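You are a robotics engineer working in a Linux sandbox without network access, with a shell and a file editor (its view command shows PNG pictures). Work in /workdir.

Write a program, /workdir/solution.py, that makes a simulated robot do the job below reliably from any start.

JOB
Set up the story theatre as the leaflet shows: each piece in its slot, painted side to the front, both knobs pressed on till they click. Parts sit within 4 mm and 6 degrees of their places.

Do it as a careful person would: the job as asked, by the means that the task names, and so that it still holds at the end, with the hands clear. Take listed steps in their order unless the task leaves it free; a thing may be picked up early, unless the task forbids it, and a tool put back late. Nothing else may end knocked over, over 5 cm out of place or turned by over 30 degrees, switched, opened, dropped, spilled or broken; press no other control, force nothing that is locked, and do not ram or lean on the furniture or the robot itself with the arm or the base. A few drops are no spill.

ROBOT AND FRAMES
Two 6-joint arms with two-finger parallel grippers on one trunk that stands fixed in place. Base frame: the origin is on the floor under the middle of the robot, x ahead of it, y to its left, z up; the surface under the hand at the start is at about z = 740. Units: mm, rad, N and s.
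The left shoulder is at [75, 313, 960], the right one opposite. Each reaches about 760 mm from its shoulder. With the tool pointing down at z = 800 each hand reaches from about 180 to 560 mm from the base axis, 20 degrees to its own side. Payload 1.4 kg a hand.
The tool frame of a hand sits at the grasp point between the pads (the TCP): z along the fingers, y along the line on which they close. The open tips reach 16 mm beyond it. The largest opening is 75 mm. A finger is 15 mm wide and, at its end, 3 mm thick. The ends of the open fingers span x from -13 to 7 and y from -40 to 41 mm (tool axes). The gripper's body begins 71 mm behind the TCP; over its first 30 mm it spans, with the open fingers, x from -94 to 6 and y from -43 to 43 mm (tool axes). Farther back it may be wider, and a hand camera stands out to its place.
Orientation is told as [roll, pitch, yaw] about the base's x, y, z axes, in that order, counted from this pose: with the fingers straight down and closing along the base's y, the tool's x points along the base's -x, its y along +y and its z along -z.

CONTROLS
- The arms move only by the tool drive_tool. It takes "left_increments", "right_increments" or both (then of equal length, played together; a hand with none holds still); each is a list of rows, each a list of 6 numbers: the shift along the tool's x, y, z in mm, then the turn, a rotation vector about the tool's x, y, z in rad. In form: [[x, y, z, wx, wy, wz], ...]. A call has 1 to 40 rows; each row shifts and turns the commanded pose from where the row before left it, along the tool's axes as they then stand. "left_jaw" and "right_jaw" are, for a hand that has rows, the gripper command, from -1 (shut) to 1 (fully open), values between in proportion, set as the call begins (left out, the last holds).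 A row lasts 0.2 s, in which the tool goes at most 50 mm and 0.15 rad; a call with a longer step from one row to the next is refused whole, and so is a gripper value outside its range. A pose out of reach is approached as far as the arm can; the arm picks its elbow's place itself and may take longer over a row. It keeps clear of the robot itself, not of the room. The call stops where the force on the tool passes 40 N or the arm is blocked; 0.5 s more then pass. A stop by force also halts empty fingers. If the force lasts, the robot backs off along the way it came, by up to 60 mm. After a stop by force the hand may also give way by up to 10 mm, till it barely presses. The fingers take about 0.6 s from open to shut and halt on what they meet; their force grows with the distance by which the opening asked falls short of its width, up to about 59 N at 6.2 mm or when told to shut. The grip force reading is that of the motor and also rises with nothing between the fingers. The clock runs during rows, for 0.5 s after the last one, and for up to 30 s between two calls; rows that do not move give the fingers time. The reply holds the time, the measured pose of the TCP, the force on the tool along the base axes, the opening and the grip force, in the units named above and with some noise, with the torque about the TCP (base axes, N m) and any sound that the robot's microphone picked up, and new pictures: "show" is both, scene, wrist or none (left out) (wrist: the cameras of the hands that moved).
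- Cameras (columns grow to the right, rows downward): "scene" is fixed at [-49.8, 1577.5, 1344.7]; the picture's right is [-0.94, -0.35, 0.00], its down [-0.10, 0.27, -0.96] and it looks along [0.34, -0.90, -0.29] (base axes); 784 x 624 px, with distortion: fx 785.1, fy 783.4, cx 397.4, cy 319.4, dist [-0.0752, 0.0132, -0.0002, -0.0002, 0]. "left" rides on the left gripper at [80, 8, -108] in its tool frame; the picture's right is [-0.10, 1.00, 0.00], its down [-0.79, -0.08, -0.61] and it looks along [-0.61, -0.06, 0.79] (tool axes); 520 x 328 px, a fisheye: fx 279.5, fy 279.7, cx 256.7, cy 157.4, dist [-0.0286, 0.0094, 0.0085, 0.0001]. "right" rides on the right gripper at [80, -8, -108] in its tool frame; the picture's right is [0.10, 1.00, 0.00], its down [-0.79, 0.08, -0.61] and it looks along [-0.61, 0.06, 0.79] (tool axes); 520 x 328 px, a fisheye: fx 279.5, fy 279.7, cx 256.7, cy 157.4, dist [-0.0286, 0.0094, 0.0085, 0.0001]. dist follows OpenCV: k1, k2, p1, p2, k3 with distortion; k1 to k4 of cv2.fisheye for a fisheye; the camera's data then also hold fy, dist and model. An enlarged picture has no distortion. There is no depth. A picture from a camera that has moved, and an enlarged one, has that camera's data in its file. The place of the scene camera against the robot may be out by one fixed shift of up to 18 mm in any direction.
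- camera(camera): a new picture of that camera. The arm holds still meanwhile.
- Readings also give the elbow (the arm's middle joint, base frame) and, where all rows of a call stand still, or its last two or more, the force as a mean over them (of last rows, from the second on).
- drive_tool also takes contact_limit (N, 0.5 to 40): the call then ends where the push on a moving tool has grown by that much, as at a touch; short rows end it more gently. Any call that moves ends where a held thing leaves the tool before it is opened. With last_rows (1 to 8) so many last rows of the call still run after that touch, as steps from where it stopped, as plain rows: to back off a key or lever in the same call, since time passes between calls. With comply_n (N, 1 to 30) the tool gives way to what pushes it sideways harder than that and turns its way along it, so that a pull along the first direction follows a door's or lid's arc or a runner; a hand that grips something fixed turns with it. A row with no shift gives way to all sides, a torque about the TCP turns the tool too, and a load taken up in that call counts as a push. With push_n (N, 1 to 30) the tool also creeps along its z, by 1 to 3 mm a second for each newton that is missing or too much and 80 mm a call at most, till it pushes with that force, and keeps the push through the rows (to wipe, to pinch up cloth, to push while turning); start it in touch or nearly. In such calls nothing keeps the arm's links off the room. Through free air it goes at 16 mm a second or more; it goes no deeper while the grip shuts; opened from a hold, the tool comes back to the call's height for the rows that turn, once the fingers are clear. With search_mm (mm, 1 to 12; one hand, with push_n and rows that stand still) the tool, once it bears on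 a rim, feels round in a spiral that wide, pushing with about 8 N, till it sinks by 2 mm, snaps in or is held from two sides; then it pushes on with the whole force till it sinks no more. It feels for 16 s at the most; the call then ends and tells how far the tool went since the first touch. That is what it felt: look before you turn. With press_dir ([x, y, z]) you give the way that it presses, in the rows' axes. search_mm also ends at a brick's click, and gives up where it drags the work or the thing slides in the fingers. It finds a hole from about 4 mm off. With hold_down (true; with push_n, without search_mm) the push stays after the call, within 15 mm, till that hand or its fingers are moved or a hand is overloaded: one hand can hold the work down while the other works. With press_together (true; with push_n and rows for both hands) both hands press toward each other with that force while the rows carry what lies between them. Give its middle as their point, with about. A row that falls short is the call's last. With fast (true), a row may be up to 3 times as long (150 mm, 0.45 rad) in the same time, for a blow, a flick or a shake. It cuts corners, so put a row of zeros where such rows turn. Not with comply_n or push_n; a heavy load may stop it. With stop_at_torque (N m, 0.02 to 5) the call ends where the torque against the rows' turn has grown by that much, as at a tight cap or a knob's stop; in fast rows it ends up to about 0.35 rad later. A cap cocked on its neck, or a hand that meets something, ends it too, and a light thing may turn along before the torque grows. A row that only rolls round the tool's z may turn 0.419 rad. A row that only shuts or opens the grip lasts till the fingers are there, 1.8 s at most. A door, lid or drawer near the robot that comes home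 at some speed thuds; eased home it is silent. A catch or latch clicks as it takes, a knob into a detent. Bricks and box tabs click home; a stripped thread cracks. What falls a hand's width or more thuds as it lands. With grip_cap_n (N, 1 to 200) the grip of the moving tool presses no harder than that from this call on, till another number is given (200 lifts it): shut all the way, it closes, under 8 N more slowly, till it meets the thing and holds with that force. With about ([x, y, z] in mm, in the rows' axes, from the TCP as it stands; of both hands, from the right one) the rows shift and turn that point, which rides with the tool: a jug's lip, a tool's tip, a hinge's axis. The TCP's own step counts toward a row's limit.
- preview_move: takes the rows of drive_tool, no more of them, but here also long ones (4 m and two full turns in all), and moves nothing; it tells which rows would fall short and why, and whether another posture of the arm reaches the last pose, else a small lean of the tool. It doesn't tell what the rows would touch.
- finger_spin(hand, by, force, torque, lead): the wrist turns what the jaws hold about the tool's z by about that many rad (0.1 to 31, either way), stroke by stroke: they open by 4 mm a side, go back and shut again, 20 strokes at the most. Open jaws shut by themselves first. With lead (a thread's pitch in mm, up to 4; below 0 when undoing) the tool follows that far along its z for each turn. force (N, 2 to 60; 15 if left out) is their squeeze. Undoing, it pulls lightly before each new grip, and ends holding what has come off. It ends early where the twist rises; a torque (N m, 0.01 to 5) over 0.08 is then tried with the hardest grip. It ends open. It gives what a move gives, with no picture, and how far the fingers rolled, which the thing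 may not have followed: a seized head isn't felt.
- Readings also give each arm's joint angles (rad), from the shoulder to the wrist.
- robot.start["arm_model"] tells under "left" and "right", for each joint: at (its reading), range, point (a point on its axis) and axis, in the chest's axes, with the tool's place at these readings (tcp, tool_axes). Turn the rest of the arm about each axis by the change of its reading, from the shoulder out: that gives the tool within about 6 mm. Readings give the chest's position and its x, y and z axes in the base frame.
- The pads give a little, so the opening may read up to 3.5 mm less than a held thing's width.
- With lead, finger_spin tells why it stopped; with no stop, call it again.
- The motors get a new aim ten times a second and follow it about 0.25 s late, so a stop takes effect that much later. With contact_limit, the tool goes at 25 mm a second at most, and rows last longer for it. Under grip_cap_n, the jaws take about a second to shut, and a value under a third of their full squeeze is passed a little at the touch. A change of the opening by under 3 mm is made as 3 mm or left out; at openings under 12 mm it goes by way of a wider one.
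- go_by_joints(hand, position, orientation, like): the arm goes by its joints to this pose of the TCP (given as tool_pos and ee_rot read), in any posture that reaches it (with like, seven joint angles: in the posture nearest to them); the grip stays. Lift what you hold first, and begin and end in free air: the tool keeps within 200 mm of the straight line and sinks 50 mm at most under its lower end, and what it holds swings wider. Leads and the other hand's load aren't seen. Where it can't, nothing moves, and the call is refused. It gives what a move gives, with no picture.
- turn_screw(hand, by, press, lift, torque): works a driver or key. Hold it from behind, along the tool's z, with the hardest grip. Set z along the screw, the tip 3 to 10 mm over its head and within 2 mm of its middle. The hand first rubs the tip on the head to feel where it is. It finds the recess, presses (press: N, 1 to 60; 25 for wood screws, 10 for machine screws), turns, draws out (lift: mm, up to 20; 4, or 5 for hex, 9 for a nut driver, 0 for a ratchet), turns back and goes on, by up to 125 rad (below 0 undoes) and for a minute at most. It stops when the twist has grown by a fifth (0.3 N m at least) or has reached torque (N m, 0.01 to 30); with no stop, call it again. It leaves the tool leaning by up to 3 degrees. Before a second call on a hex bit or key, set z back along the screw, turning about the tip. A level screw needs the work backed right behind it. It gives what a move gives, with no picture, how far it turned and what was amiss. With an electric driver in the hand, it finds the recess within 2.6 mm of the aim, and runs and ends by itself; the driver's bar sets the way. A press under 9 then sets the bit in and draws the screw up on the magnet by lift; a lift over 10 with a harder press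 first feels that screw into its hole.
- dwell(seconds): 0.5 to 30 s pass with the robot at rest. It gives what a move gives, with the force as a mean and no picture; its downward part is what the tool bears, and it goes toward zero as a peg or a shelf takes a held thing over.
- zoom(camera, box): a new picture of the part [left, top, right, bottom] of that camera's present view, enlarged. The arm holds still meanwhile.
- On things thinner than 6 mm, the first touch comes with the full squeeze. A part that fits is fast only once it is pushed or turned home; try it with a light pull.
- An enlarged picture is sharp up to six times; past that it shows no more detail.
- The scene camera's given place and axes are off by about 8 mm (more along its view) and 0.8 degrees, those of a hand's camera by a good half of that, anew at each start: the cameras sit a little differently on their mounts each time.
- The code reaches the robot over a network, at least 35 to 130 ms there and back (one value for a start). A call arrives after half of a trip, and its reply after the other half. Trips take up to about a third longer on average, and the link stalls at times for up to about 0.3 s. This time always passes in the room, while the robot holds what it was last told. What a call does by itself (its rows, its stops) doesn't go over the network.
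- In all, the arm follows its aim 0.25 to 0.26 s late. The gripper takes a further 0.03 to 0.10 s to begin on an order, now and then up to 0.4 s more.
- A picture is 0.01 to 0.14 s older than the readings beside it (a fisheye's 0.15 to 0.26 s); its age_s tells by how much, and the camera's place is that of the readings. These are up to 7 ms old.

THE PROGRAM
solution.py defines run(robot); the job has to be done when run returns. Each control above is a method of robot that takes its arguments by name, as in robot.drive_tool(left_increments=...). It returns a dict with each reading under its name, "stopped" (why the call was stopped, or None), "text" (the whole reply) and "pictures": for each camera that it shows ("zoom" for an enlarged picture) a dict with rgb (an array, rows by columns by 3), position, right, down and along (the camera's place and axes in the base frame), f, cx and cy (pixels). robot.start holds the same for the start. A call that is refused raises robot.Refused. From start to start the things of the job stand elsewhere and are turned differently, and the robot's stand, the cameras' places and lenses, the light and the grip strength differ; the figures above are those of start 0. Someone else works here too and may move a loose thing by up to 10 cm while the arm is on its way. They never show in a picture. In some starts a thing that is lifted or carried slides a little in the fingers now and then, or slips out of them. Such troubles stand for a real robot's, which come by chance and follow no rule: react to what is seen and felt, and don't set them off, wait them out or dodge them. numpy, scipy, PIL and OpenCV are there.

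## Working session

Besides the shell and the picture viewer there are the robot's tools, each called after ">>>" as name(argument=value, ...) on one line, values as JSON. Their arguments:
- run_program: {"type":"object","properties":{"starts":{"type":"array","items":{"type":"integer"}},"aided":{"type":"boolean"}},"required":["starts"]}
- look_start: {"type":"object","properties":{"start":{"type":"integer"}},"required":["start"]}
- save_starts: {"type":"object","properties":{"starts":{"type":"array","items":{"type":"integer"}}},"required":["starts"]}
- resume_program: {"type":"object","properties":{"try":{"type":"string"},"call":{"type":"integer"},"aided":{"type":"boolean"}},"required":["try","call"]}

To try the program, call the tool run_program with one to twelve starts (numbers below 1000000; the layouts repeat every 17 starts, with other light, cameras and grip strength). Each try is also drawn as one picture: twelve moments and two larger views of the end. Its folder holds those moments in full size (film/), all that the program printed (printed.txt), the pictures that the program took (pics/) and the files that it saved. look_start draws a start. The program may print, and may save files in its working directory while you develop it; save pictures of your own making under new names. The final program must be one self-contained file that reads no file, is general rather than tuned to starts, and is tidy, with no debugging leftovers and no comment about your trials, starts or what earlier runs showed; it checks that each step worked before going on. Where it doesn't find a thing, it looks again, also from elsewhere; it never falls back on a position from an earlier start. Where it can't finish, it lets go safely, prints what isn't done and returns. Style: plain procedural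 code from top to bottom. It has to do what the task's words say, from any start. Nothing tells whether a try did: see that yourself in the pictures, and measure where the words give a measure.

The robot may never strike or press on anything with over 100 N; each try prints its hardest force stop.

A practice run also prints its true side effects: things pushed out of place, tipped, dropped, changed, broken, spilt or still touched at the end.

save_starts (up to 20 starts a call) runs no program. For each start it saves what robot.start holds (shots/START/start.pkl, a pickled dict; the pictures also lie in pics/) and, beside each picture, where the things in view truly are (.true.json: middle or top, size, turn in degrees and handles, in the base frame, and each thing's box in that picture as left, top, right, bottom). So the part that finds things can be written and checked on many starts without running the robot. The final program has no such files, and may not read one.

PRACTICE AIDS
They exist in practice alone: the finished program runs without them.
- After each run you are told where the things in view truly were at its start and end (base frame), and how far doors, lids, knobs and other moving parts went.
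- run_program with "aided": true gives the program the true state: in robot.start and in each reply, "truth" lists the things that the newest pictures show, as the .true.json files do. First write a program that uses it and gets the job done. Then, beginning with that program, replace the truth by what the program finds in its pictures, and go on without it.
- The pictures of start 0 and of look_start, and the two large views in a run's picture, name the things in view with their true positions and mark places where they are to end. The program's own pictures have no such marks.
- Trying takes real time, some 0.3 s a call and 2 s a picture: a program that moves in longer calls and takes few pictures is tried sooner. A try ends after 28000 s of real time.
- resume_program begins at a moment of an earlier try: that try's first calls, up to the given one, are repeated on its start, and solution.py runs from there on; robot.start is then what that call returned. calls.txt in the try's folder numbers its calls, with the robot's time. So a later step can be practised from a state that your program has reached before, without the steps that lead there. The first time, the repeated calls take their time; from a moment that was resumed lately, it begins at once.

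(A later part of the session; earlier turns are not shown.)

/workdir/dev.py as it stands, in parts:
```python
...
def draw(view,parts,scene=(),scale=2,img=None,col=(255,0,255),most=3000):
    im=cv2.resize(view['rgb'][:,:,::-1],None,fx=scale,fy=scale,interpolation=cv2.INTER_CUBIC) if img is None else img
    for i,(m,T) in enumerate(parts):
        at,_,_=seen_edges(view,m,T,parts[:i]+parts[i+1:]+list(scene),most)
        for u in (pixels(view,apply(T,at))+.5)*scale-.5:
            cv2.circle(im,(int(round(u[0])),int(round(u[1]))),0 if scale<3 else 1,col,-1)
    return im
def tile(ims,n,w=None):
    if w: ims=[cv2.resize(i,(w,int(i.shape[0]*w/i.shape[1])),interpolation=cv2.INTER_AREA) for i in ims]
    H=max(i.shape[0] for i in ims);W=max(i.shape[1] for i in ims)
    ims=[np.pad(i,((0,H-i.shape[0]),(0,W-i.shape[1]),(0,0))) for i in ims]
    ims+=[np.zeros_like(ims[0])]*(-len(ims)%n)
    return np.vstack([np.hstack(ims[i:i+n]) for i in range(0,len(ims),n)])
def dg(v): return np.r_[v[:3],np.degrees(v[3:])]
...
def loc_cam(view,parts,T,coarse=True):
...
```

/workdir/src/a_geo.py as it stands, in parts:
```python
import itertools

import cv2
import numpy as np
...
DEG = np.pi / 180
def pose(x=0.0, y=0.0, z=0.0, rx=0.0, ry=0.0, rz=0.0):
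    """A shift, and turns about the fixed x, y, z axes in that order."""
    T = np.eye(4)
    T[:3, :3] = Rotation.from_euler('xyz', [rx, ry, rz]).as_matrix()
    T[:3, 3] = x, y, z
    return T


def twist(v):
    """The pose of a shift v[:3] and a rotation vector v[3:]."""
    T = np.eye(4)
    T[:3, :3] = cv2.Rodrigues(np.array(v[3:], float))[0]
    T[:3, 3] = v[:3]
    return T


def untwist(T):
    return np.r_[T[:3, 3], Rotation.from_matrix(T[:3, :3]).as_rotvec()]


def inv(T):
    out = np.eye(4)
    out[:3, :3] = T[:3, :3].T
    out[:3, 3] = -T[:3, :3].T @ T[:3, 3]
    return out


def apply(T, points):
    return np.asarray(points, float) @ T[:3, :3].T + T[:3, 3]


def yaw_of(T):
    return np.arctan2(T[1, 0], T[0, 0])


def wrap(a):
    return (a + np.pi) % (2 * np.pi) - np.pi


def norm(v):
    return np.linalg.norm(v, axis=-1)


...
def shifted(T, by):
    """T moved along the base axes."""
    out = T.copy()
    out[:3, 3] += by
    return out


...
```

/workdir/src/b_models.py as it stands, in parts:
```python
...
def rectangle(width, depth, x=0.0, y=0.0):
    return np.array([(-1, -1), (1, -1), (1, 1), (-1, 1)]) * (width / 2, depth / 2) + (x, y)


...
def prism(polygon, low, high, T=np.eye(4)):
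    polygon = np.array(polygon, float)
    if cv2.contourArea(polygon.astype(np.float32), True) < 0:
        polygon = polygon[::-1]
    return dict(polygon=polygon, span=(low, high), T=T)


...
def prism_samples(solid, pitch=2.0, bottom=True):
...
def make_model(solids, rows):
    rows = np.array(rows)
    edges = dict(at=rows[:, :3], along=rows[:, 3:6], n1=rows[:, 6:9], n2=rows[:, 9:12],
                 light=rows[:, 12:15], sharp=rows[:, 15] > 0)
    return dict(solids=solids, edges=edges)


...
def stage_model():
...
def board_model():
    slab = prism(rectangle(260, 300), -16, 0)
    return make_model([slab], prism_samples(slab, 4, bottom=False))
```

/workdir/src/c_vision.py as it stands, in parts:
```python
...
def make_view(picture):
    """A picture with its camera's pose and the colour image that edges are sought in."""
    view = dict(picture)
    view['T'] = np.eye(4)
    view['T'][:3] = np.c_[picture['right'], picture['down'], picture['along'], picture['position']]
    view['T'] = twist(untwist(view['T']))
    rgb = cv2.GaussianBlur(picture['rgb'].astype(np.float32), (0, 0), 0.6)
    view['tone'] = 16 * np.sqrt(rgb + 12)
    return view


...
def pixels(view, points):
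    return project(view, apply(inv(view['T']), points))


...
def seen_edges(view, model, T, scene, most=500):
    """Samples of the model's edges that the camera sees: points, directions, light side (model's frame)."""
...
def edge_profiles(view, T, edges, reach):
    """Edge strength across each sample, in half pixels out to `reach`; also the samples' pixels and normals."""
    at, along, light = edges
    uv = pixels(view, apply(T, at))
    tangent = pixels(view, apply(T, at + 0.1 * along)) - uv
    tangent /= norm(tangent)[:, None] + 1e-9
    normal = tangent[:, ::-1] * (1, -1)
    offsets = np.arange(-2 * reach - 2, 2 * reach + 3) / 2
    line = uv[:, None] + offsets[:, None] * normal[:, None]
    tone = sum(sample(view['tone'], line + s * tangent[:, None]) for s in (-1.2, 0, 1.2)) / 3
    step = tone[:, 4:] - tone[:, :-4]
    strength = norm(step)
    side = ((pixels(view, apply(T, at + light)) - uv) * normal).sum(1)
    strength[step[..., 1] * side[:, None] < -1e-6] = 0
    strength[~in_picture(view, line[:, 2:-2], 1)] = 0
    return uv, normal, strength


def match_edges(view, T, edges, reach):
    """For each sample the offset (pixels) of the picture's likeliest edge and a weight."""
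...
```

```bash
cd /workdir; cat > an2.py <<'EOF'
exec(open('dev.py').read())
from scipy.optimize import least_squares
st,log=pickle.load(open('runs/005_start12/data.pkl','rb'))
M=stage_model();T=pose(480,-55,762,rz=98*DEG);ims=[];out=[]
for i,(tag,h,r,p) in enumerate(log):
    if tag!='stage':continue
    v=make_view(p);T0=v['T'].copy();t=time.time()
    s,c,sp=loc_cam(v,[(M,np.eye(4))],T)
    for k in range(3): s,c,sp=loc_cam(v,[(M,np.eye(4))],T,False)
    E=seen_edges(v,M,T,[],2000);uv,n,off,w=match_edges(v,T,E,2)
    hole=norm(E[2])>0; side=np.sign(((pixels(v,apply(T,E[0]+E[2]))-uv)*n).sum(1))
    print(i,h,round(s,2),c,dg(untwist(inv(T0)@v['T'])),'holes: bias %.2f sd %.2f'%(np.median((off*side)[hole]),(off*side)[hole].std()),'outer',np.median(np.abs(off[~hole])).round(2))
    if i in(18,21,24,9): ims.append(draw(v,[(M,T)],scale=3)[:560,380:1160])
cv2.imwrite('v/a.png',tile(ims,2))
EOF
python3 an2.py
```

```text
3 left 1.0 500 [-1.78 -5.5  -0.99  0.72  0.97 -0.64] holes: bias -0.19 sd 0.17 outer 0.17
4 left 0.99 492 [-2.93 -4.24 -1.2   0.72  1.02 -0.84] holes: bias -0.19 sd 0.16 outer 0.14
5 left 1.0 500 [ 0.32 -2.88  1.94  0.74  1.3  -0.12] holes: bias -0.17 sd 0.17 outer 0.21
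6 left 0.98 419 [-4.13 -4.4  -2.27  0.68  0.5  -1.5 ] holes: bias -0.34 sd 0.22 outer 0.09
7 left 0.96 420 [-3.84 -4.43 -2.25  0.67  0.39 -1.51] holes: bias -0.30 sd 0.25 outer 0.1
8 left 0.89 436 [-4.32 -7.76 -3.24  0.29  0.3  -2.18] holes: bias -0.22 sd 0.88 outer 0.11
9 left 0.87 433 [-5.78 -7.42 -2.36  0.51  0.45 -1.87] holes: bias -0.01 sd 0.83 outer 0.48
10 left 0.99 500 [ 2.59 -3.03  0.48  1.01  1.11 -0.16] holes: bias -0.14 sd 0.26 outer 0.26
11 left 0.99 451 [-9.91 -4.41 -1.07 -0.82  0.99 -1.83] holes: bias -0.23 sd 0.23 outer 0.13
12 left 0.85 489 [ 8.04 -8.62  7.33  0.55 -0.    0.22] holes: bias 0.11 sd 0.77 outer 0.27
13 left 0.96 338 [ 3.48 -3.79 -1.23  1.2   0.47 -0.03] holes: bias -0.06 sd 0.25 outer 0.19
14 left 0.99 490 [-1.48 -4.51 -1.96  0.71  1.15 -0.63] holes: bias -0.17 sd 0.19 outer 0.15
15 right 0.89 500 [15.45 -0.74 -6.07 -2.36 -3.45 -0.5 ] holes: bias -0.30 sd 0.36 outer 0.08
16 right 0.92 485 [18.97  1.89 -4.92 -1.39 -4.1  -1.07] holes: bias -0.34 sd 0.33 outer 0.12
17 right 0.93 500 [15.29 -5.85 -8.06 -4.41 -2.39  1.25] holes: bias -0.36 sd 0.31 outer 0.13
18 right 0.71 403 [18.12 12.4  -2.59  2.04 -4.14 -1.46] holes: bias -0.47 sd 0.52 outer 0.23
19 right 0.77 418 [20.93  4.5  -3.14 -0.05 -4.82 -1.29] holes: bias -0.42 sd 0.50 outer 0.12
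20 right 0.7 395 [18.56  9.43 -3.14  1.92 -4.6  -1.42] holes: bias -0.44 sd 0.63 outer 0.22
21 right 0.92 449 [15.01  9.45 -3.13  2.04 -4.14 -0.86] holes: bias -0.32 sd 0.47 outer 0.27
22 right 0.89 500 [13.64 -3.67 -7.66 -4.16 -2.08  1.47] holes: bias -0.27 sd 0.40 outer 0.16
23 right 0.67 451 [ 3.94  9.19 -0.1   3.93  0.23  1.37] holes: bias -0.53 sd 0.52 outer 0.17
24 right 0.71 500 [ 9.18 -7.64  5.45 -4.94 -3.04  1.07] holes: bias -0.04 sd 1.13 outer 0.18
25 right 0.62 312 [ 8.66 -7.18  5.33 -4.7  -2.86  1.12] holes: bias -0.02 sd 1.39 outer 0.09
26 right 0.92 425 [17.3  -4.11 -5.47 -3.12 -3.22 -0.41] holes: bias -0.29 sd 0.35 outer 0.12
```

View /workdir/v/a.png

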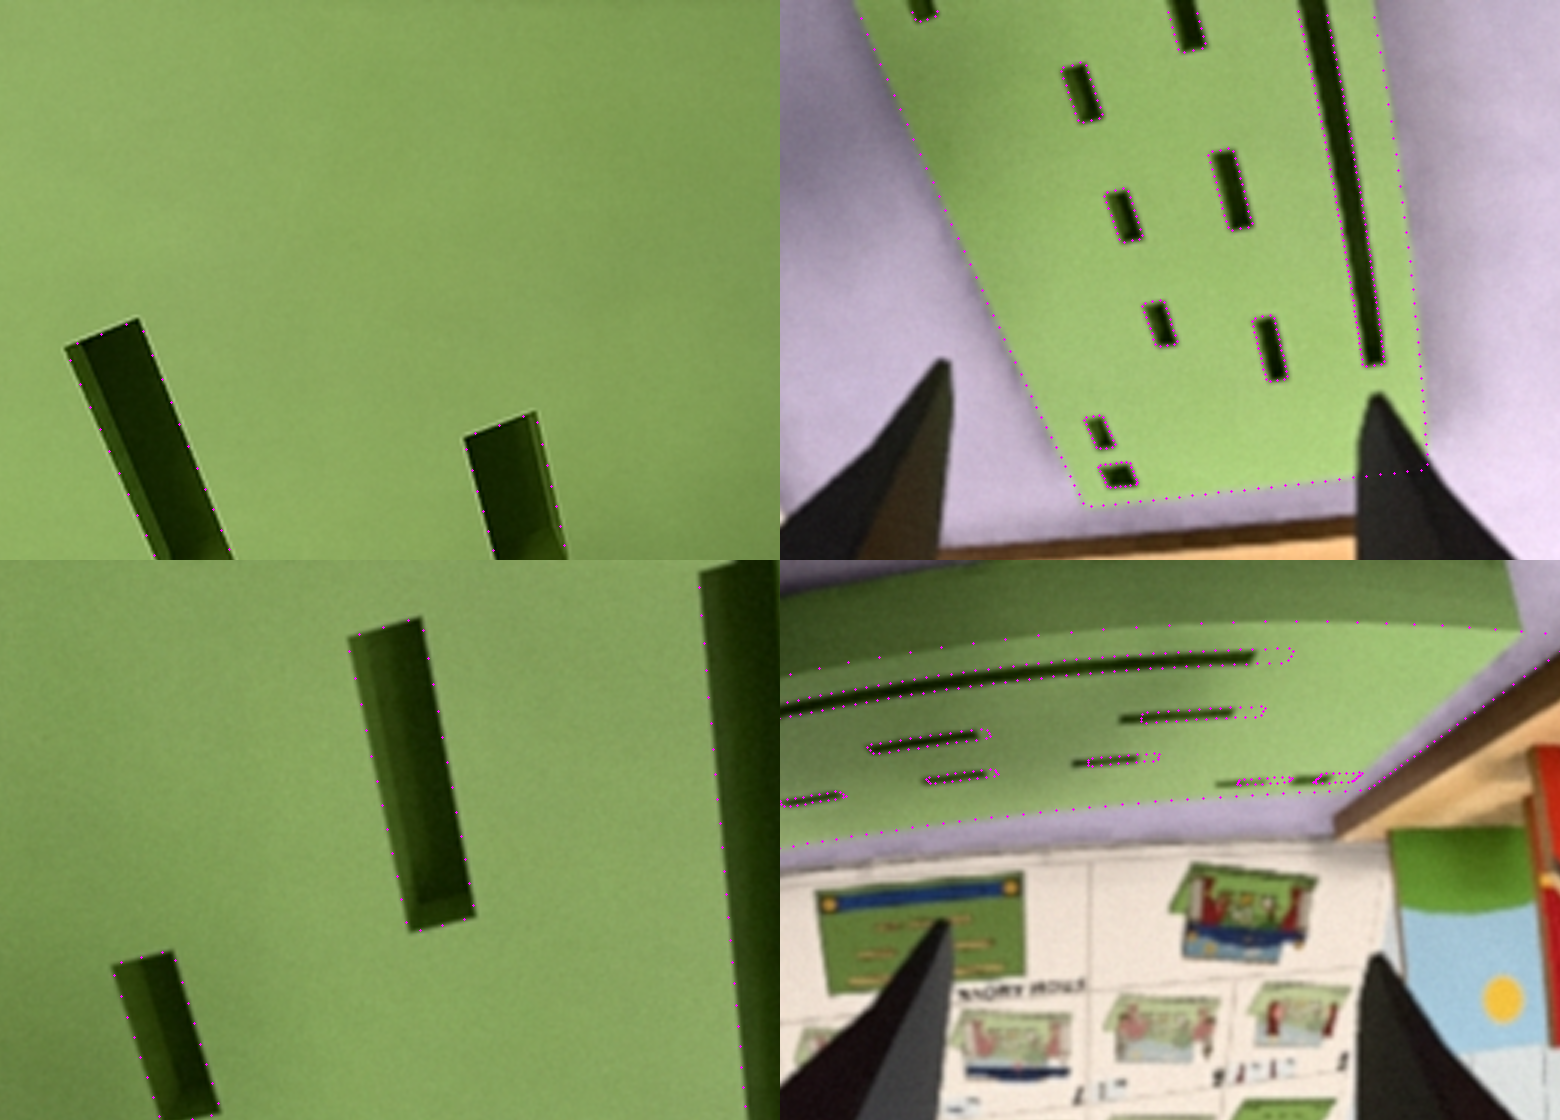

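```bash
cd /workdir; cat > an3.py <<'EOF'
exec(open('dev.py').read())
from scipy.optimize import least_squares
st,log=pickle.load(open('runs/005_start12/data.pkl','rb'))
M=stage_model();T=pose(480,-55,762,rz=98*DEG)
for g in (0.5,1,1.6,2.2):
  o=[]
  for i in (6,8,9,18,20,21):
    v=make_view(log[i][3]);loc_cam(v,[(M,np.eye(4))],T)
    v['tone']=cv2.GaussianBlur(160*(v['rgb'].astype('f')/160)**g/g,(0,0),.6)
    for k in range(2): loc_cam(v,[(M,np.eye(4))],T,False)
    E=seen_edges(v,M,T,[],2000);uv,n,off,w=match_edges(v,T,E,2)
    hole=norm(E[2])>0; side=np.sign(((pixels(v,apply(T,E[0]+E[2]))-uv)*n).sum(1))
    o.append('%.2f/%.2f %s'%(np.median((off*side)[hole]),np.median(np.abs(off)),v['T'][:3,3].round(1)))
  print(g,*o)
def fk(h,q):
    s=1 if h=='left' else -1
    T=pose(60,300*s,960,rz=-s*q[0])@pose(20,ry=q[1])@pose(z=264,ry=q[2]-np.pi/2)@pose(245,0,60,ry=q[3]-np.pi/2)@pose(z=-74,rx=s*(q[4]-np.pi/2))@pose(rz=s*q[5])
    return T@pose(-44,0,-166.3,ry=np.pi)
def rdT(h,r):
    return pose(*r[h+'_tool_pos'],*r[h+'_ee_rot'])@pose(ry=np.pi)
for hand in('left','right'):
    D=[]
    for i,(tag,h,r,p) in enumerate(log):
        if tag!='stage' or h!=hand or i in(12,13,24,25) or 'model' not in p:continue
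        v=make_view(p);T0=v['T'].copy();v['tone']=cv2.GaussianBlur(160*(v['rgb'].astype('f')/160)**1.6/1.6,(0,0),.6)
        loc_cam(v,[(M,np.eye(4))],T);loc_cam(v,[(M,np.eye(4))],T,False)
        q=np.array(r[h+'_joint angles'])[[0,1,3,4,5,6]]
        D.append((q,inv(fk(h,q))@T0,v['T']))
        if i in(3,15):print('fk check',dg(untwist(inv(fk(h,q))@rdT(h,r))))
    def res(x,pr=True):
        out=[untwist(inv(fk(hand,q+x[:6])@C@twist(x[6:12]))@pose(480+x[12],-55+x[13],0,rz=x[14])@pose(-480,55)@V)/[1,1,1,.004,.004,.004] for q,C,V in D]
        return np.r_[np.ravel(out),x/np.r_[[.05]*6,3,3,3,.01,.01,.01,.5,.5,.005]] if pr else np.array(out)*[1,1,1,.23,.23,.23]
    x=least_squares(res,np.zeros(15)).x
    print(hand,np.degrees(x[:6]),dg(x[6:12]),x[12:]);print(res(x,False))
EOF
python3 an3.py
```

```text
0.5 -0.36/0.28 [ 424.2   83.9 1000.4] -0.25/0.25 [463.9  92.  950.9] 0.05/0.09 [462.1  91.4 950.4] -0.53/0.43 [ 437.6 -183.5 1015.2] -0.42/0.40 [ 438.5 -168.2  981.6] -0.39/0.35 [ 442.7 -168.4  982.1]
1 -0.13/0.14 [ 424.1   83.6 1000.3] -0.06/0.12 [462.8  91.7 950.5] 0.09/0.11 [462.2  91.4 950.5] -0.32/0.27 [ 440.  -184.4 1014.5] -0.30/0.28 [ 442.1 -168.4  982.2] -0.09/0.14 [ 443.3 -168.4  981.9]
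1.6 -0.00/0.10 [ 424.1   83.3 1000.5] 0.09/0.11 [462.6  91.5 950.7] 0.12/0.14 [462.2  91.3 950.5] -0.04/0.09 [ 440.4 -184.5 1014.2] -0.06/0.11 [ 443.3 -168.3  982.3] 0.04/0.08 [ 443.3 -168.2  981.9]
2.2 0.10/0.12 [ 424.    83.1 1000.5] 0.20/0.18 [462.5  91.3 950.9] 0.16/0.18 [462.2  91.3 950.6] 0.13/0.14 [ 440.1 -184.5 1014. ] 0.12/0.13 [ 443.6 -168.3  982.3] 0.16/0.19 [ 443.1 -168.2  981.9]
fk check [ 0.46 -0.28  0.36 -0.01  0.18  0.01]
left [-0.52 -0.27  0.69  0.71 -0.15  1.13] [-2.62 -2.27  2.25 -0.14  0.1   0.28] [-0.22  0.12  0.  ]
[[-0.51 -0.74 -0.04 -0.16 -0.1   0.04]
 [-0.94  0.26  0.33 -0.17  0.09  0.06]
 [-0.43  0.12 -0.02  0.09 -0.05  0.03]
 [-0.79  0.81 -0.1   0.11  0.07  0.  ]
 [-0.61  0.72 -0.04  0.09 -0.01 -0.01]
 [ 1.46 -1.24 -0.71  0.09  0.16 -0.32]
 [ 1.65  0.49  1.16  0.26 -0.19  0.08]
 [ 0.14 -0.17 -0.08 -0.17  0.07 -0.01]
 [-0.26 -0.51 -0.24 -0.15 -0.02  0.17]]
fk check [ 0.09  0.18 -0.34  0.03 -0.03  0.04]
right [ 1.86 -1.4   1.66 -2.37  3.97  3.46] [ 3.81 -0.48 -4.93 -0.17  0.25  0.01] [1.15 0.58 0.  ]
[[ 0.59  2.19 -2.21 -0.23  0.17  0.04]
 [ 0.24  1.2  -0.47 -0.05 -0.   -0.06]
 [-0.63  0.2  -0.9  -0.12  0.09  0.09]
 [ 0.51  0.6   1.39  0.15 -0.1  -0.17]
 [-0.56 -3.45  0.94 -0.06 -0.08  0.24]
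 [-0.63 -1.5   0.97  0.36 -0.15  0.17]
 [-1.29  1.12 -0.62 -0.11  0.14 -0.08]
 [ 1.75 -0.73  1.48  0.33 -0.   -0.17]
 [ 0.44  0.32 -1.13 -0.31 -0.01 -0.07]]
```

```bash
cd /workdir
sed -i "s|    rgb = cv2.GaussianBlur(picture\['rgb'\].astype(np.float32), (0, 0), 0.6)\n||" src/c_vision.py
python3 - <<'EOF'
s=open('src/c_vision.py').read()
s=s.replace("""    rgb = cv2.GaussianBlur(picture['rgb'].astype(np.float32), (0, 0), 0.6)
    view['tone'] = 16 * np.sqrt(rgb + 12)
""","""    view['tone'] = cv2.GaussianBlur((picture['rgb'].astype(np.float32) / 160) ** 1.5, (0, 0), 0.6)
""")
s=s.replace("""    strength = norm(step)
""","""    level = (tone[:, 4:] + tone[:, :-4]).mean(-1) / 2
    strength = 100 * norm(step) / np.sqrt(level.mean(1, keepdims=True) + 0.05)
""")
open('src/c_vision.py','w').write(s)
s=open('src/a_geo.py').read()
s=s.replace("""    T = np.eye(4)
    T[:3, :3] = Rotation.from_euler('xyz', [rx, ry, rz]).as_matrix()
    T[:3, 3] = x, y, z
    return T
""","""    a, b, c, d, e, f = math.cos(rx), math.sin(rx), math.cos(ry), math.sin(ry), math.cos(rz), math.sin(rz)
    return np.array([[e * c, e * d * b - f * a, e * d * a + f * b, x],
                     [f * c, f * d * b + e * a, f * d * a - e * b, y],
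                     [-d, c * b, c * a, z],
                     [0, 0, 0, 1.0]])
""").replace("import itertools\n","import itertools\nimport math\n")
open('src/a_geo.py','w').write(s)
EOF
cat > src/d_arm.py <<'EOF'


# ---------------------------------------------------------------- the arms

SIDE = {'left': 1, 'right': -1}
OTHER = {'left': 'right', 'right': 'left'}
DOWN = pose(ry=np.pi)  # fingers straight down, closing along y
UPPER_ARM, FOREARM, FOREARM_BEND = 264.0, math.hypot(245, 60), math.atan2(245, 60)
# joints: azimuth, shoulder, elbow, wrist pitch, wrist swing, roll
LOWEST = np.array([-2.5, -1.536, 0.30, -1.536, -1.536, -2.059])
HIGHEST = np.array([2.5, 2.059, 3.054, 1.536, 1.536, 2.059])


def link_poses(hand, q):
    """Shoulder, elbow, wrist pitch joint, wrist centre and tool."""
    shoulder = pose(60, 300 * SIDE[hand], 960, rz=q[0]) @ pose(20, ry=q[1])
    elbow = shoulder @ pose(z=UPPER_ARM, ry=q[2] - np.pi / 2)
    pitch = elbow @ pose(245, 0, 60, ry=q[3] - np.pi / 2)
    wrist = pitch @ pose(z=-74, rx=q[4])
    return shoulder, elbow, pitch, wrist, wrist @ pose(rz=q[5]) @ pose(-44, 0, -166.3, ry=np.pi)


def forward(hand, q):
    return link_poses(hand, q)[-1]


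def inverse(hand, T):
    """The joints for a tool pose, and how far inside the arm's limits that is (rad, below 0: outside)."""
    wrist = apply(T, (-44, 0, -166.3)) - (60, 300 * SIDE[hand], 960)
    azimuth = math.atan2(wrist[1], wrist[0])
    own = pose(rz=-azimuth) @ T
    pitch, swing = math.atan2(-own[2, 2], own[0, 2]), math.asin(np.clip(own[1, 2], -1, 1))
    pitch = wrap(pitch - np.pi / 2) + np.pi / 2
    roll = yaw_of(pose(rx=swing, ry=pitch - np.pi / 2).T @ own @ DOWN)
    out, up = math.hypot(wrist[0], wrist[1]) - 20 - 74 * math.cos(pitch), wrist[2] + 74 * math.sin(pitch)
    span = math.hypot(out, up)
    bend = math.acos(np.clip((span**2 - UPPER_ARM**2 - FOREARM**2) / (2 * UPPER_ARM * FOREARM), -1, 1))
    shoulder = math.atan2(out, up) - math.atan2(FOREARM * math.sin(bend), UPPER_ARM + FOREARM * math.cos(bend))
    elbow = bend + np.pi / 2 - FOREARM_BEND
    q = np.array([azimuth, shoulder, elbow, pitch + np.pi / 2 - shoulder - elbow, swing, roll])
    return q, min((q - LOWEST).min(), (HIGHEST - q).min(), (UPPER_ARM + FOREARM - span) / 100)


def read_tool(hand):
    reply = STATE['reply']
    return pose(*reply[hand + '_tool_pos'], *reply[hand + '_ee_rot']) @ DOWN


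def read_joints(hand):
    a, s = STATE['reply'][hand + '_joint angles'], SIDE[hand]
    return np.array([-s * a[0], a[1], a[3], a[4], s * (a[5] - np.pi / 2), s * a[6]])
EOF
cat > tmp_run.py <<'EOF'
import pickle
STATE={};LOG=[]
np.set_printoptions(precision=2,suppress=True,linewidth=200)
def jgo(h,G,jaw=None):
    q0=read_joints(h);q1,m=inverse(h,G);assert m>0,(m,q1)
    for k in range(2):
        q0=read_joints(h)
        n=int(max(1,np.abs(q1-q0).max()/.07,norm(G[:3,3]-read_tool(h)[:3,3])/30))+1
        P=[read_tool(h)]+[forward(h,q0+(q1-q0)*i/n) for i in range(1,n+1)]
        rows=[untwist(inv(a)@b).tolist() for a,b in zip(P,P[1:])]
        for i in range(0,n,38):
            r=STATE['robot'].drive_tool(**{h+'_increments':rows[i:i+38]+[[0]*6]*2},**({h+'_jaw':jaw} if jaw is not None else {}));STATE['reply']=r
    print(h,dg(untwist(inv(G)@read_tool(h))),r['stopped'])
def dg(v): return np.r_[v[:3],np.degrees(v[3:])]
def snap(c,tag,boxes=()):
    r=STATE['robot'].dwell(seconds=0.6);STATE['reply']=r
    rr={k:v for k,v in r.items() if k not in('pictures','text')}
    p=STATE['robot'].camera(camera=c)['pictures'][c];LOG.append((tag,c,rr,p));v=make_view(p)
    for P,s in boxes:
        u=np.clip(pixels(v,np.array(P,float)),s/2,np.array(p['rgb'].shape[1::-1])-s/2)
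        LOG.append((tag,c,rr,STATE['robot'].zoom(camera=c,box=[int(x) for x in np.r_[u-s/2,u+s/2]])['pictures']['zoom']))
def lookat(h,tgt,dist,az,tilt,off=20):
    T=pose(ry=-tilt*DEG,rz=az*DEG)@DOWN
    return shifted(T,np.array(tgt)-apply(T,np.array([80,8*SIDE[h],-108])+dist*np.array([-np.sin(off*DEG),0,np.cos(off*DEG)])))
def run(robot):
    STATE['robot']=robot;STATE['reply']=robot.start
    print(robot.preview_move(left_increments=[[100,0,100,0,0,0],[100,0,0,0,0,0],[-900,0,0,0,0,0]]))
    for yaw,jaw in ((0,1),(-90,1),(-90,-1),(100,-1)):
        jgo('left',pose(300,470,1010,rz=yaw*DEG)@DOWN,jaw)
        snap('scene','grip',[(apply(read_tool('left'),(-10,0,-100)),400),(apply(read_tool('left'),(-10,0,-20)),170)])
        snap('left','grip',[(apply(read_tool('left'),(0,0,0)),230)])
    jgo('left',pose(280,470,980)@DOWN,1)
    B=pose(437,446,756,rz=-87*DEG)
    c={n:apply(B,(s[3],s[4],{'tree':48,'barn':38,'gate':24}.get(n,20 if s[2]==20 else 60))) for n,s in SLOTS.items()}
    for tgt,d,az,t,names in ((c['gate'],330,0,10,[]),(c['duck'],190,0,15,['hare','duck','sheep']),(c['gate'],260,0,30,['barn','gate','tree']),(c['gate']+(60,0,30),320,0,25,['left curtain','right curtain','backdrop'])):
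        jgo('left',lookat('left',tgt,d,az,t))
        snap('left','board',[(c[n],{'backdrop':220}.get(n,130)) for n in names])
    jgo('left',pose(250,600,1000)@DOWN,1)
    snap('scene','board',[(c[n],150) for n in SLOTS if n!='backdrop'])
    for tgt,d,az,t,bx in (((480,-260,760),400,0,15,[]),((550,-260,820),330,0,35,[((544,-222,780),110),((544,-222,880),110)]),((401,-212,757),200,20,30,[((401,-212,757),100)]),((401,-212,757),200,20,0,[((401,-212,757),100)])):
        jgo('right',lookat('right',tgt,d,az,t))
        snap('right','tray',bx)
    pickle.dump((robot.start,LOG),open('data.pkl','wb'))
EOF
cat src/*.py tmp_run.py > solution.py
```

```text
(no output)
```

>>> run_program(starts=[9])

```text
start 9: the program ran to its end; ended at 90 s after 97 calls; force stops 0; side effects: none; picture: runs/006_start9/film.png
truly, at the start (base frame, mm): theatre stage middle [531.0, 152.0, 751.0], turned 179.0 degrees; toy sheep middle [318.0, 517.0, 767.0], turned -87.0 degrees; toy duck middle [322.0, 439.0, 766.0], turned -87.0 degrees; toy hare middle [326.0, 364.0, 773.0], turned -87.0 degrees; apple tree middle [387.0, 529.0, 797.0], turned -87.0 degrees; meadow gate middle [392.0, 444.0, 774.0], turned -87.0 degrees; toy barn middle [397.0, 359.0, 788.0], turned -87.0 degrees; meadow backdrop middle [552.0, 453.0, 812.0], turned -87.0 degrees; left stage curtain middle [469.0, 498.0, 810.0], turned -87.0 degrees; right stage curtain middle [475.0, 398.0, 810.0], turned -87.0 degrees; stage arch middle [311.0, 96.0, 760.0], turned -93.0 degrees; stage pillar middle [544.0, -222.0, 829.0], turned -80.0 degrees; stage pillar middle [558.0, -301.0, 829.0], turned -80.0 degrees; round knob middle [401.0, -212.0, 757.0], turned -44.0 degrees; round knob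 middle [421.0, -326.0, 757.0], turned -80.0 degrees; scenery board middle [437.0, 446.0, 748.0], turned -87.0 degrees
truly, at the end (base frame, mm): theatre stage middle [531.0, 152.0, 751.0], turned 179.0 degrees; toy sheep middle [318.0, 517.0, 767.0], turned -87.0 degrees; toy duck middle [322.0, 439.0, 766.0], turned -87.0 degrees; toy hare middle [326.0, 364.0, 773.0], turned -87.0 degrees; apple tree middle [387.0, 529.0, 797.0], turned -87.0 degrees; meadow gate middle [392.0, 444.0, 774.0], turned -87.0 degrees; toy barn middle [397.0, 359.0, 788.0], turned -87.0 degrees; meadow backdrop middle [552.0, 453.0, 812.0], turned -87.0 degrees; left stage curtain middle [469.0, 498.0, 810.0], turned -87.0 degrees; right stage curtain middle [475.0, 398.0, 810.0], turned -87.0 degrees; stage arch middle [311.0, 96.0, 760.0], turned -93.0 degrees; stage pillar middle [544.0, -222.0, 829.0], turned -80.0 degrees; stage pillar middle [558.0, -301.0, 829.0], turned -80.0 degrees; round knob middle [401.0, -212.0, 757.0], turned -44.0 degrees; round knob middle [421.0, -326.0, 757.0], turned -80.0 degrees; theatre tray middle [476.0, -240.0, 750.0], turned -80.0 degrees
{'stopped': None, 'text': 'left hand would fall short: row 3 (row 3: joint 4 at its end (1 is at the shoulder); short by 426.0 mm and 0.0 rad; no clear posture reaches the last pose from here)', 'left hand would fall short': 'row 3 (row 3: joint 4 at its end (1 is at the shoulder); short by 426.0 mm and 0.0 rad; no clear posture reaches the last pose from here)', 'pictures': {}}
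left [ 0.    0.9  -0.9  -0.29 -0.29 -0.  ] None
left [-0.2   0.6  -0.5   0.11 -0.11 -0.27] None
left [-2.1   0.2   0.2  -0.17  0.11  0.07] None
left [-0.2  -0.03  0.1   0.    0.    0.02] None
left [-0.6   0.4   0.1  -0.06 -0.17 -0.  ] None
left [-0.18 -0.34  0.15  0.   -0.31  0.  ] None
left [ 0.06 -2.08  1.05  0.14 -0.13 -0.33] None
left [ 0.37  1.06 -0.1   0.09  0.15 -0.35] None
left [ 0.32 -0.54 -0.59  0.    0.02  0.  ] None
left [ 0.2   0.1  -0.2   0.    0.29 -0.17] None
right [-0.06 -0.9   0.17 -0.06 -0.13 -0.22] None
right [-0.36 -0.1   0.25 -0.1  -0.01 -0.14] None
right [-0.34  0.32  1.26 -0.03 -0.08 -0.24] None
right [ 0.11  0.16  0.94 -0.11  0.4  -0.23] None
```

```bash
cd /workdir; cat > an4.py <<'EOF'
exec(open('dev.py').read())
st,log=pickle.load(open('runs/006_start9/data.pkl','rb'))
print([(i,l[0],l[1][0],'F' if 'model' in l[3] else 'z') for i,l in enumerate(log)])
g=lambda i:(255*(log[i][3]['rgb'][:,:,::-1]/255)**.55).astype('uint8')
cv2.imwrite('v/a.png',tile([g(i) for i in (1,2,4,6,7,12,16,17,14)],3,520))
EOF
python3 an4.py
```

```text
[(0, 'grip', 's', 'F'), (1, 'grip', 's', 'z'), (2, 'grip', 's', 'z'), (3, 'grip', 'l', 'F'), (4, 'grip', 'l', 'z'), (5, 'grip', 's', 'F'), (6, 'grip', 's', 'z'), (7, 'grip', 's', 'z'), (8, 'grip', 'l', 'F'), (9, 'grip', 'l', 'z'), (10, 'grip', 's', 'F'), (11, 'grip', 's', 'z'), (12, 'grip', 's', 'z'), (13, 'grip', 'l', 'F'), (14, 'grip', 'l', 'z'), (15, 'grip', 's', 'F'), (16, 'grip', 's', 'z'), (17, 'grip', 's', 'z'), (18, 'grip', 'l', 'F'), (19, 'grip', 'l', 'z'), (20, 'board', 'l', 'F'), (21, 'board', 'l', 'F'), (22, 'board', 'l', 'z'), (23, 'board', 'l', 'z'), (24, 'board', 'l', 'z'), (25, 'board', 'l', 'F'), (26, 'board', 'l', 'z'), (27, 'board', 'l', 'z'), (28, 'board', 'l', 'z'), (29, 'board', 'l', 'F'), (30, 'board',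 'l', 'z'), (31, 'board', 'l', 'z'), (32, 'board', 'l', 'z'), (33, 'board', 's', 'F'), (34, 'board', 's', 'z'), (35, 'board', 's', 'z'), (36, 'board', 's', 'z'), (37, 'board', 's', 'z'), (38, 'board', 's', 'z'), (39, 'board', 's', 'z'), (40, 'board', 's', 'z'), (41, 'board', 's', 'z'), (42, 'tray', 'r', 'F'), (43, 'tray', 'r', 'F'), (44, 'tray', 'r', 'z'), (45, 'tray', 'r', 'z'), (46, 'tray', 'r', 'F'), (47, 'tray', 'r', 'z'), (48, 'tray', 'r', 'F'), (49, 'tray', 'r', 'z')]
```

View /workdir/v/a.png

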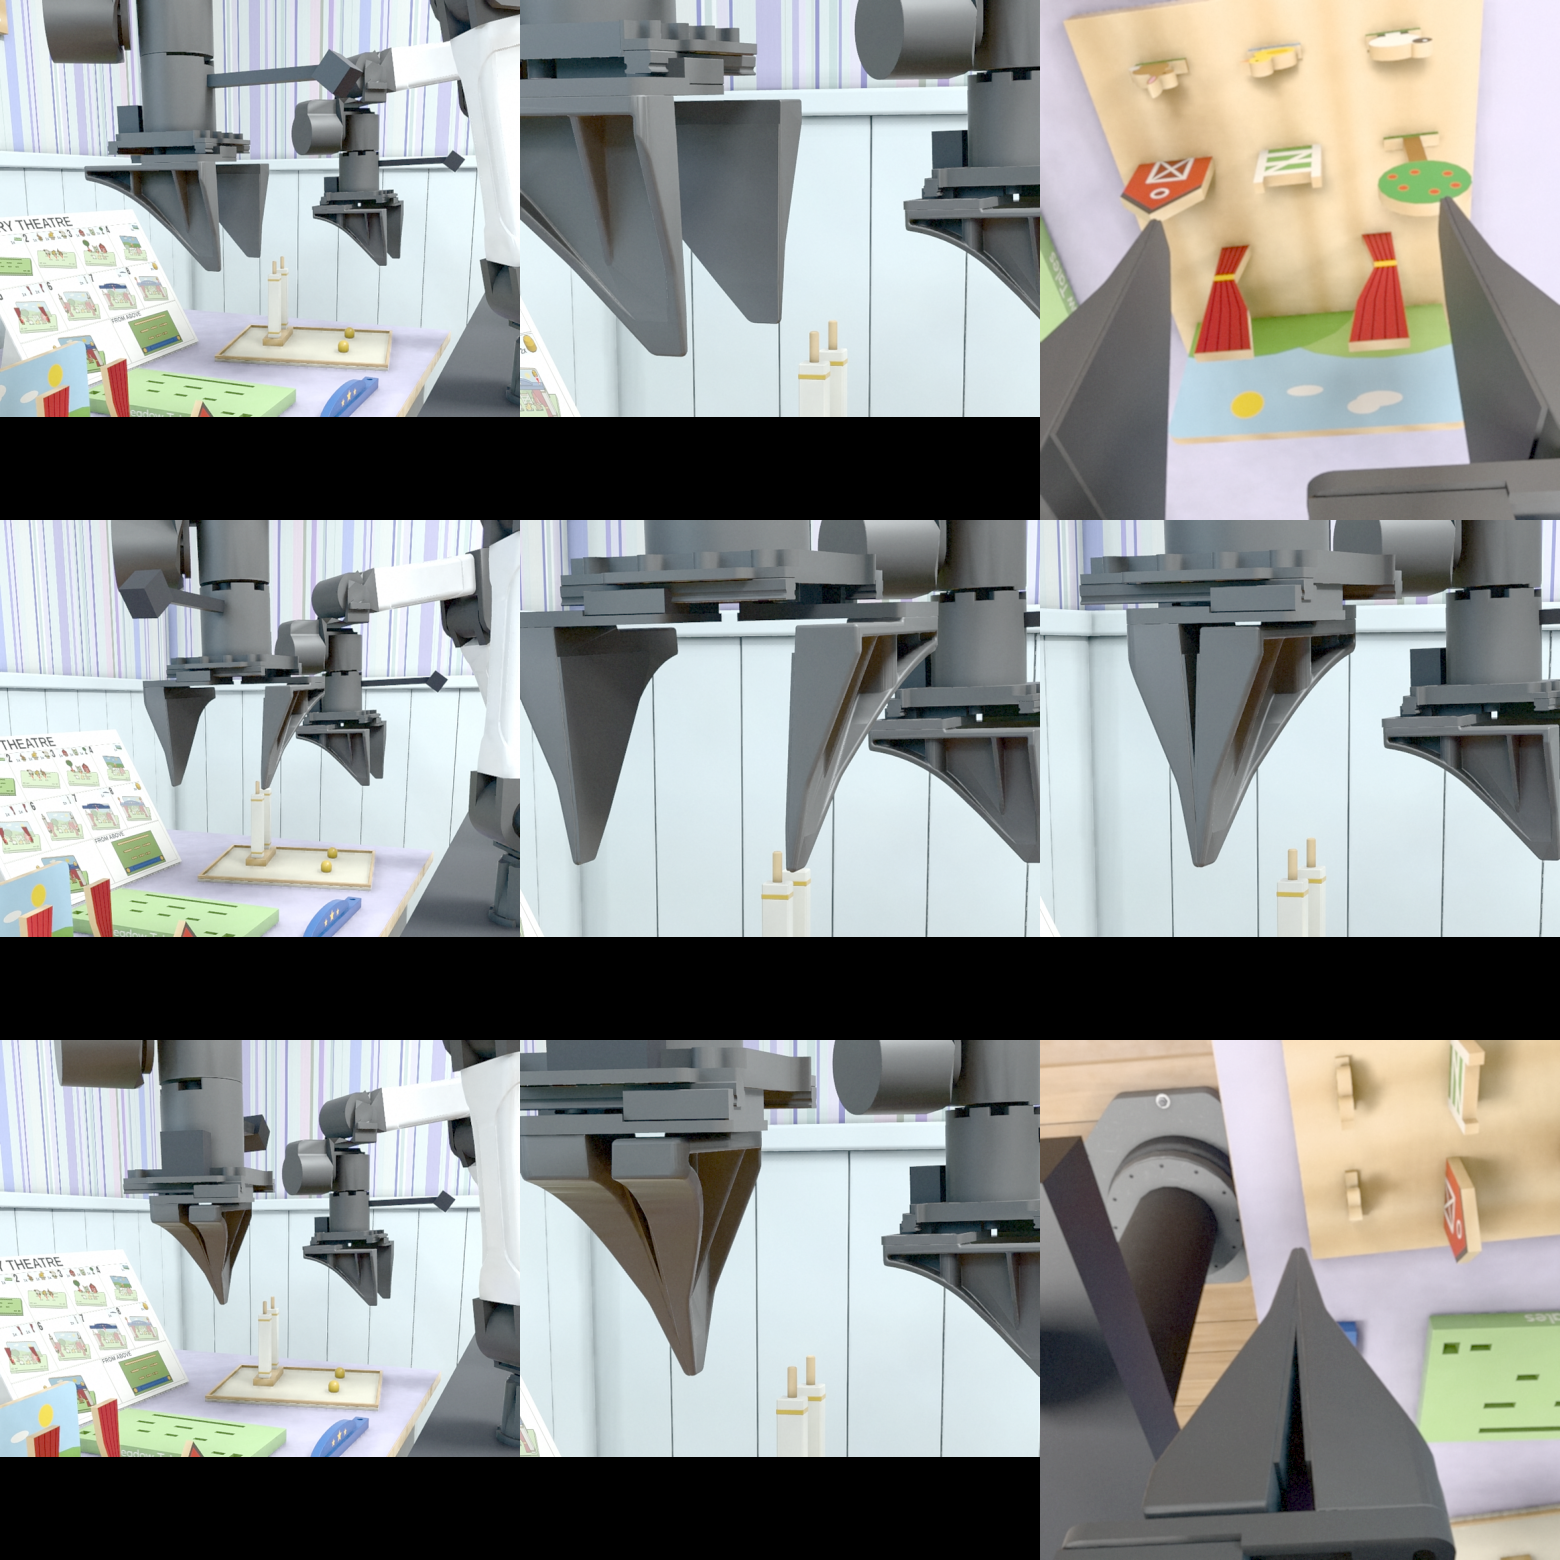

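```bash
cd /workdir; cat > an5.py <<'EOF'
exec(open('dev.py').read())
from scipy.optimize import least_squares
st,log=pickle.load(open('runs/006_start9/data.pkl','rb'))
B=pose(437,446,756,rz=-87*DEG);M=board_model();V={}
for i in (3,8,20,21,25,29,33):
    v=make_view(log[i][3]);T0=v['T'].copy()
    v['robot']=[]
    s=loc_cam(v,[(M,np.eye(4))],B);s=loc_cam(v,[(M,np.eye(4))],B,False);V[i]=v
    print(i,s[0],s[1],dg(untwist(inv(T0)@v['T'])),dg(s[2]))
cv2.imwrite('v/a.png',tile([draw(V[i],[(M,B)],scale=1) for i in (3,20,21,25,29,33)],3,520))
pickle.dump({i:v['T'] for i,v in V.items()},open('v/cams9.pkl','wb'))
EOF
python3 an5.py
```

```text
3 0.6527777777777778 288 [-1.38  5.16 -2.74  0.24 -0.59 -2.01] [2.99 1.48 0.47 0.18 0.35 0.21]
8 0.7052023121387283 173 [ 6.82 -7.84 16.17 -1.77  6.32 -1.08] [3.37 5.36 3.24 0.73 0.44 0.22]
20 0.6339622641509434 265 [ -5.8  -15.36 -25.47   0.8   -0.25  -2.18] [2.52 1.15 0.56 0.15 0.3  0.25]
21 0.3680555555555556 288 [-16.65 -11.51   6.67   5.13  -3.56  -0.51] [2.16 0.98 1.23 0.19 0.35 0.19]
25 0.2719298245614035 228 [ -7.92 -11.18  -2.44   1.95  -3.12   6.52] [3.25 1.34 0.92 0.22 0.44 0.42]
29 0.532258064516129 186 [ 0.51 -6.19  1.11  4.41  6.21  4.38] [4.13 3.45 2.42 0.44 0.46 0.51]
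33 0.4006849315068493 292 [-1.86  0.65  0.42 -7.24 -2.02  5.66] [1.99 2.25 2.22 0.17 0.17 0.09]
```

View /workdir/v/a.png

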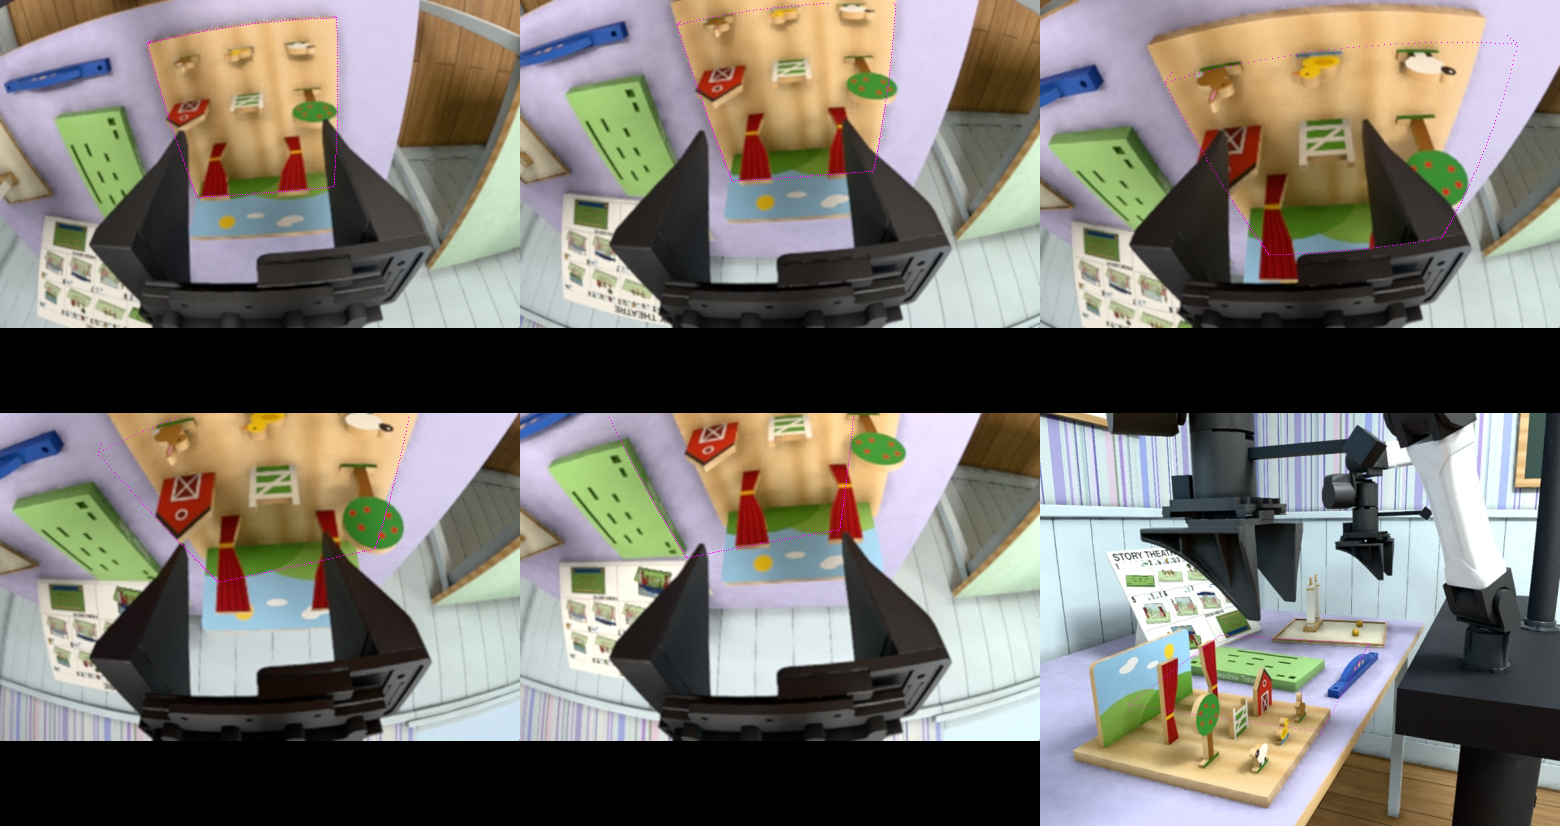

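```bash
cd /workdir; cat > an5.py <<'EOF'
exec(open('dev.py').read())
st,log=pickle.load(open('runs/006_start9/data.pkl','rb'))
B=pose(437,446,756,rz=-87*DEG);S=pose(531,152,762,rz=179*DEG);M=board_model();SM=stage_model();V={}
def cf(v,parts,scene,sl=(4,4,4,.02,.02,.02),re=(8,6,5,4,3,2,1.5,1.5,1.5)):
    C=v['T'];G,sh,c,sp=fit([v],[(m,inv(C)@T) for m,T in parts],C,sl,scene,re);v['T']=C@inv(G)@C;return round(sh,2),c
bd=prism(rectangle(220,125,0,62.5),-4,4,UPRIGHT);BD=make_model([bd],prism_samples(bd,4));BT=B@pose(0,115)
cor=twist([-1.4,5.2,-2.7,.004,-.01,-.035])
for i in (3,20,21,25,29,33):
    v=make_view(log[i][3]);T0=v['T'].copy()
    if i!=33: v['T']=T0@cor
    else: loc_cam(v,[(SM,np.eye(4)),(M,inv(S)@B)],S)
    P=[(M,B),(SM,S),(BD,BT)]
    cf(v,P,[],re=(14,12,10,8,6,5));print(i,cf(v,P,[]),dg(untwist(inv(T0)@v['T'])));V[i]=v
for k in range(3):
    S=fit(list(V.values()),[(SM,np.eye(4))],S,[1,1,.01,1e-4,1e-4,.01],[(BD,BT)],(2,1.5,1.5))[0]
    BT=fit(list(V.values()),[(BD,np.eye(4))],BT,[1,.3,.01,1e-4,.02,.002],[],(2,1.5,1.5))[0]
    print([cf(v,[(M,B),(SM,S),(BD,BT)],[],re=(2,1.5,1.5)) for v in V.values()],dg(untwist(S)))
def rect(i,base,n,x0,x1,z0,z1,sc):
    v=make_view(log[i][3]);v['T']=V[base]['T']
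    X,Z=np.meshgrid(np.arange(x0,x1,1/sc),np.arange(z1,z0,-1/sc))
    P=apply(B@pose(*SLOTS[n][3:]),np.stack([X,0*X-4,Z],-1));u=pixels(v,P).astype('f')
    im=cv2.remap(v['rgb'][:,:,::-1],u,None,cv2.INTER_CUBIC).copy()
    ov=im.copy()
    for x in range(-200,200,10): cv2.line(ov,(int((x-x0)*sc),0),(int((x-x0)*sc),9999),(255,0,0) if x else (0,0,0),1)
    for z in range(-10,200,10): cv2.line(ov,(0,int((z1-z)*sc)),(9999,int((z1-z)*sc)),(255,0,0) if z else (0,0,0),1)
    return cv2.addWeighted(im,.55,ov,.45,0)
a=[rect(i,21,n,-25,25,-2,50,10) for i,n in ((22,'hare'),(23,'duck'),(24,'sheep'))]
b=[rect(i,33,n,-25,25,-2,50,10) for i,n in ((34,'hare'),(35,'duck'),(36,'sheep'))]
cv2.imwrite('v/a.png',tile(a+b,3))
a=[rect(i,25,n,-32,32,-2,130,5) for i,n in ((26,'barn'),(27,'gate'),(28,'tree'))]+[rect(i,29,n,-30,30,-2,130,5) for i,n in ((30,'left curtain'),(31,'right curtain'))]
b=[rect(i,33,n,-32,32,-2,130,5) for i,n in ((37,'barn'),(38,'gate'),(39,'tree'),(40,'left curtain'),(41,'right curtain'))]
cv2.imwrite('v/b.png',tile(a+b,5))
pickle.dump(({i:v['T'] for i,v in V.items()},S,BT),open('v/cams9.pkl','wb'))
EOF
python3 an5.py
```

```text
3 (0.77, 957) [-1.24  4.91 -2.91  0.19 -0.57 -2.14]
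20 (0.79, 876) [-1.06  3.79 -3.2   0.61 -0.24 -2.3 ]
21 (0.63, 903) [-3.04  2.78 -2.96  0.42 -0.39 -2.26]
25 (0.77, 819) [-4.4   0.92 -2.1   0.33 -0.18 -2.49]
29 (0.89, 839) [-2.82  1.6  -2.95  0.45 -0.08 -2.49]
33 (0.29, 940) [ 3.99  7.3  -2.25 -0.7  -4.15  2.92]
[(0.77, 957), (0.79, 875), (0.64, 903), (0.78, 819), (0.9, 828), (0.3, 940)] [530.9  151.78 762.     0.    -0.   178.74]
[(0.77, 957), (0.79, 876), (0.64, 903), (0.78, 819), (0.89, 836), (0.3, 940)] [530.84 151.66 762.     0.    -0.   178.65]
[(0.77, 957), (0.79, 877), (0.64, 903), (0.77, 819), (0.89, 836), (0.3, 940)] [530.79 151.57 762.     0.    -0.   178.6 ]
```

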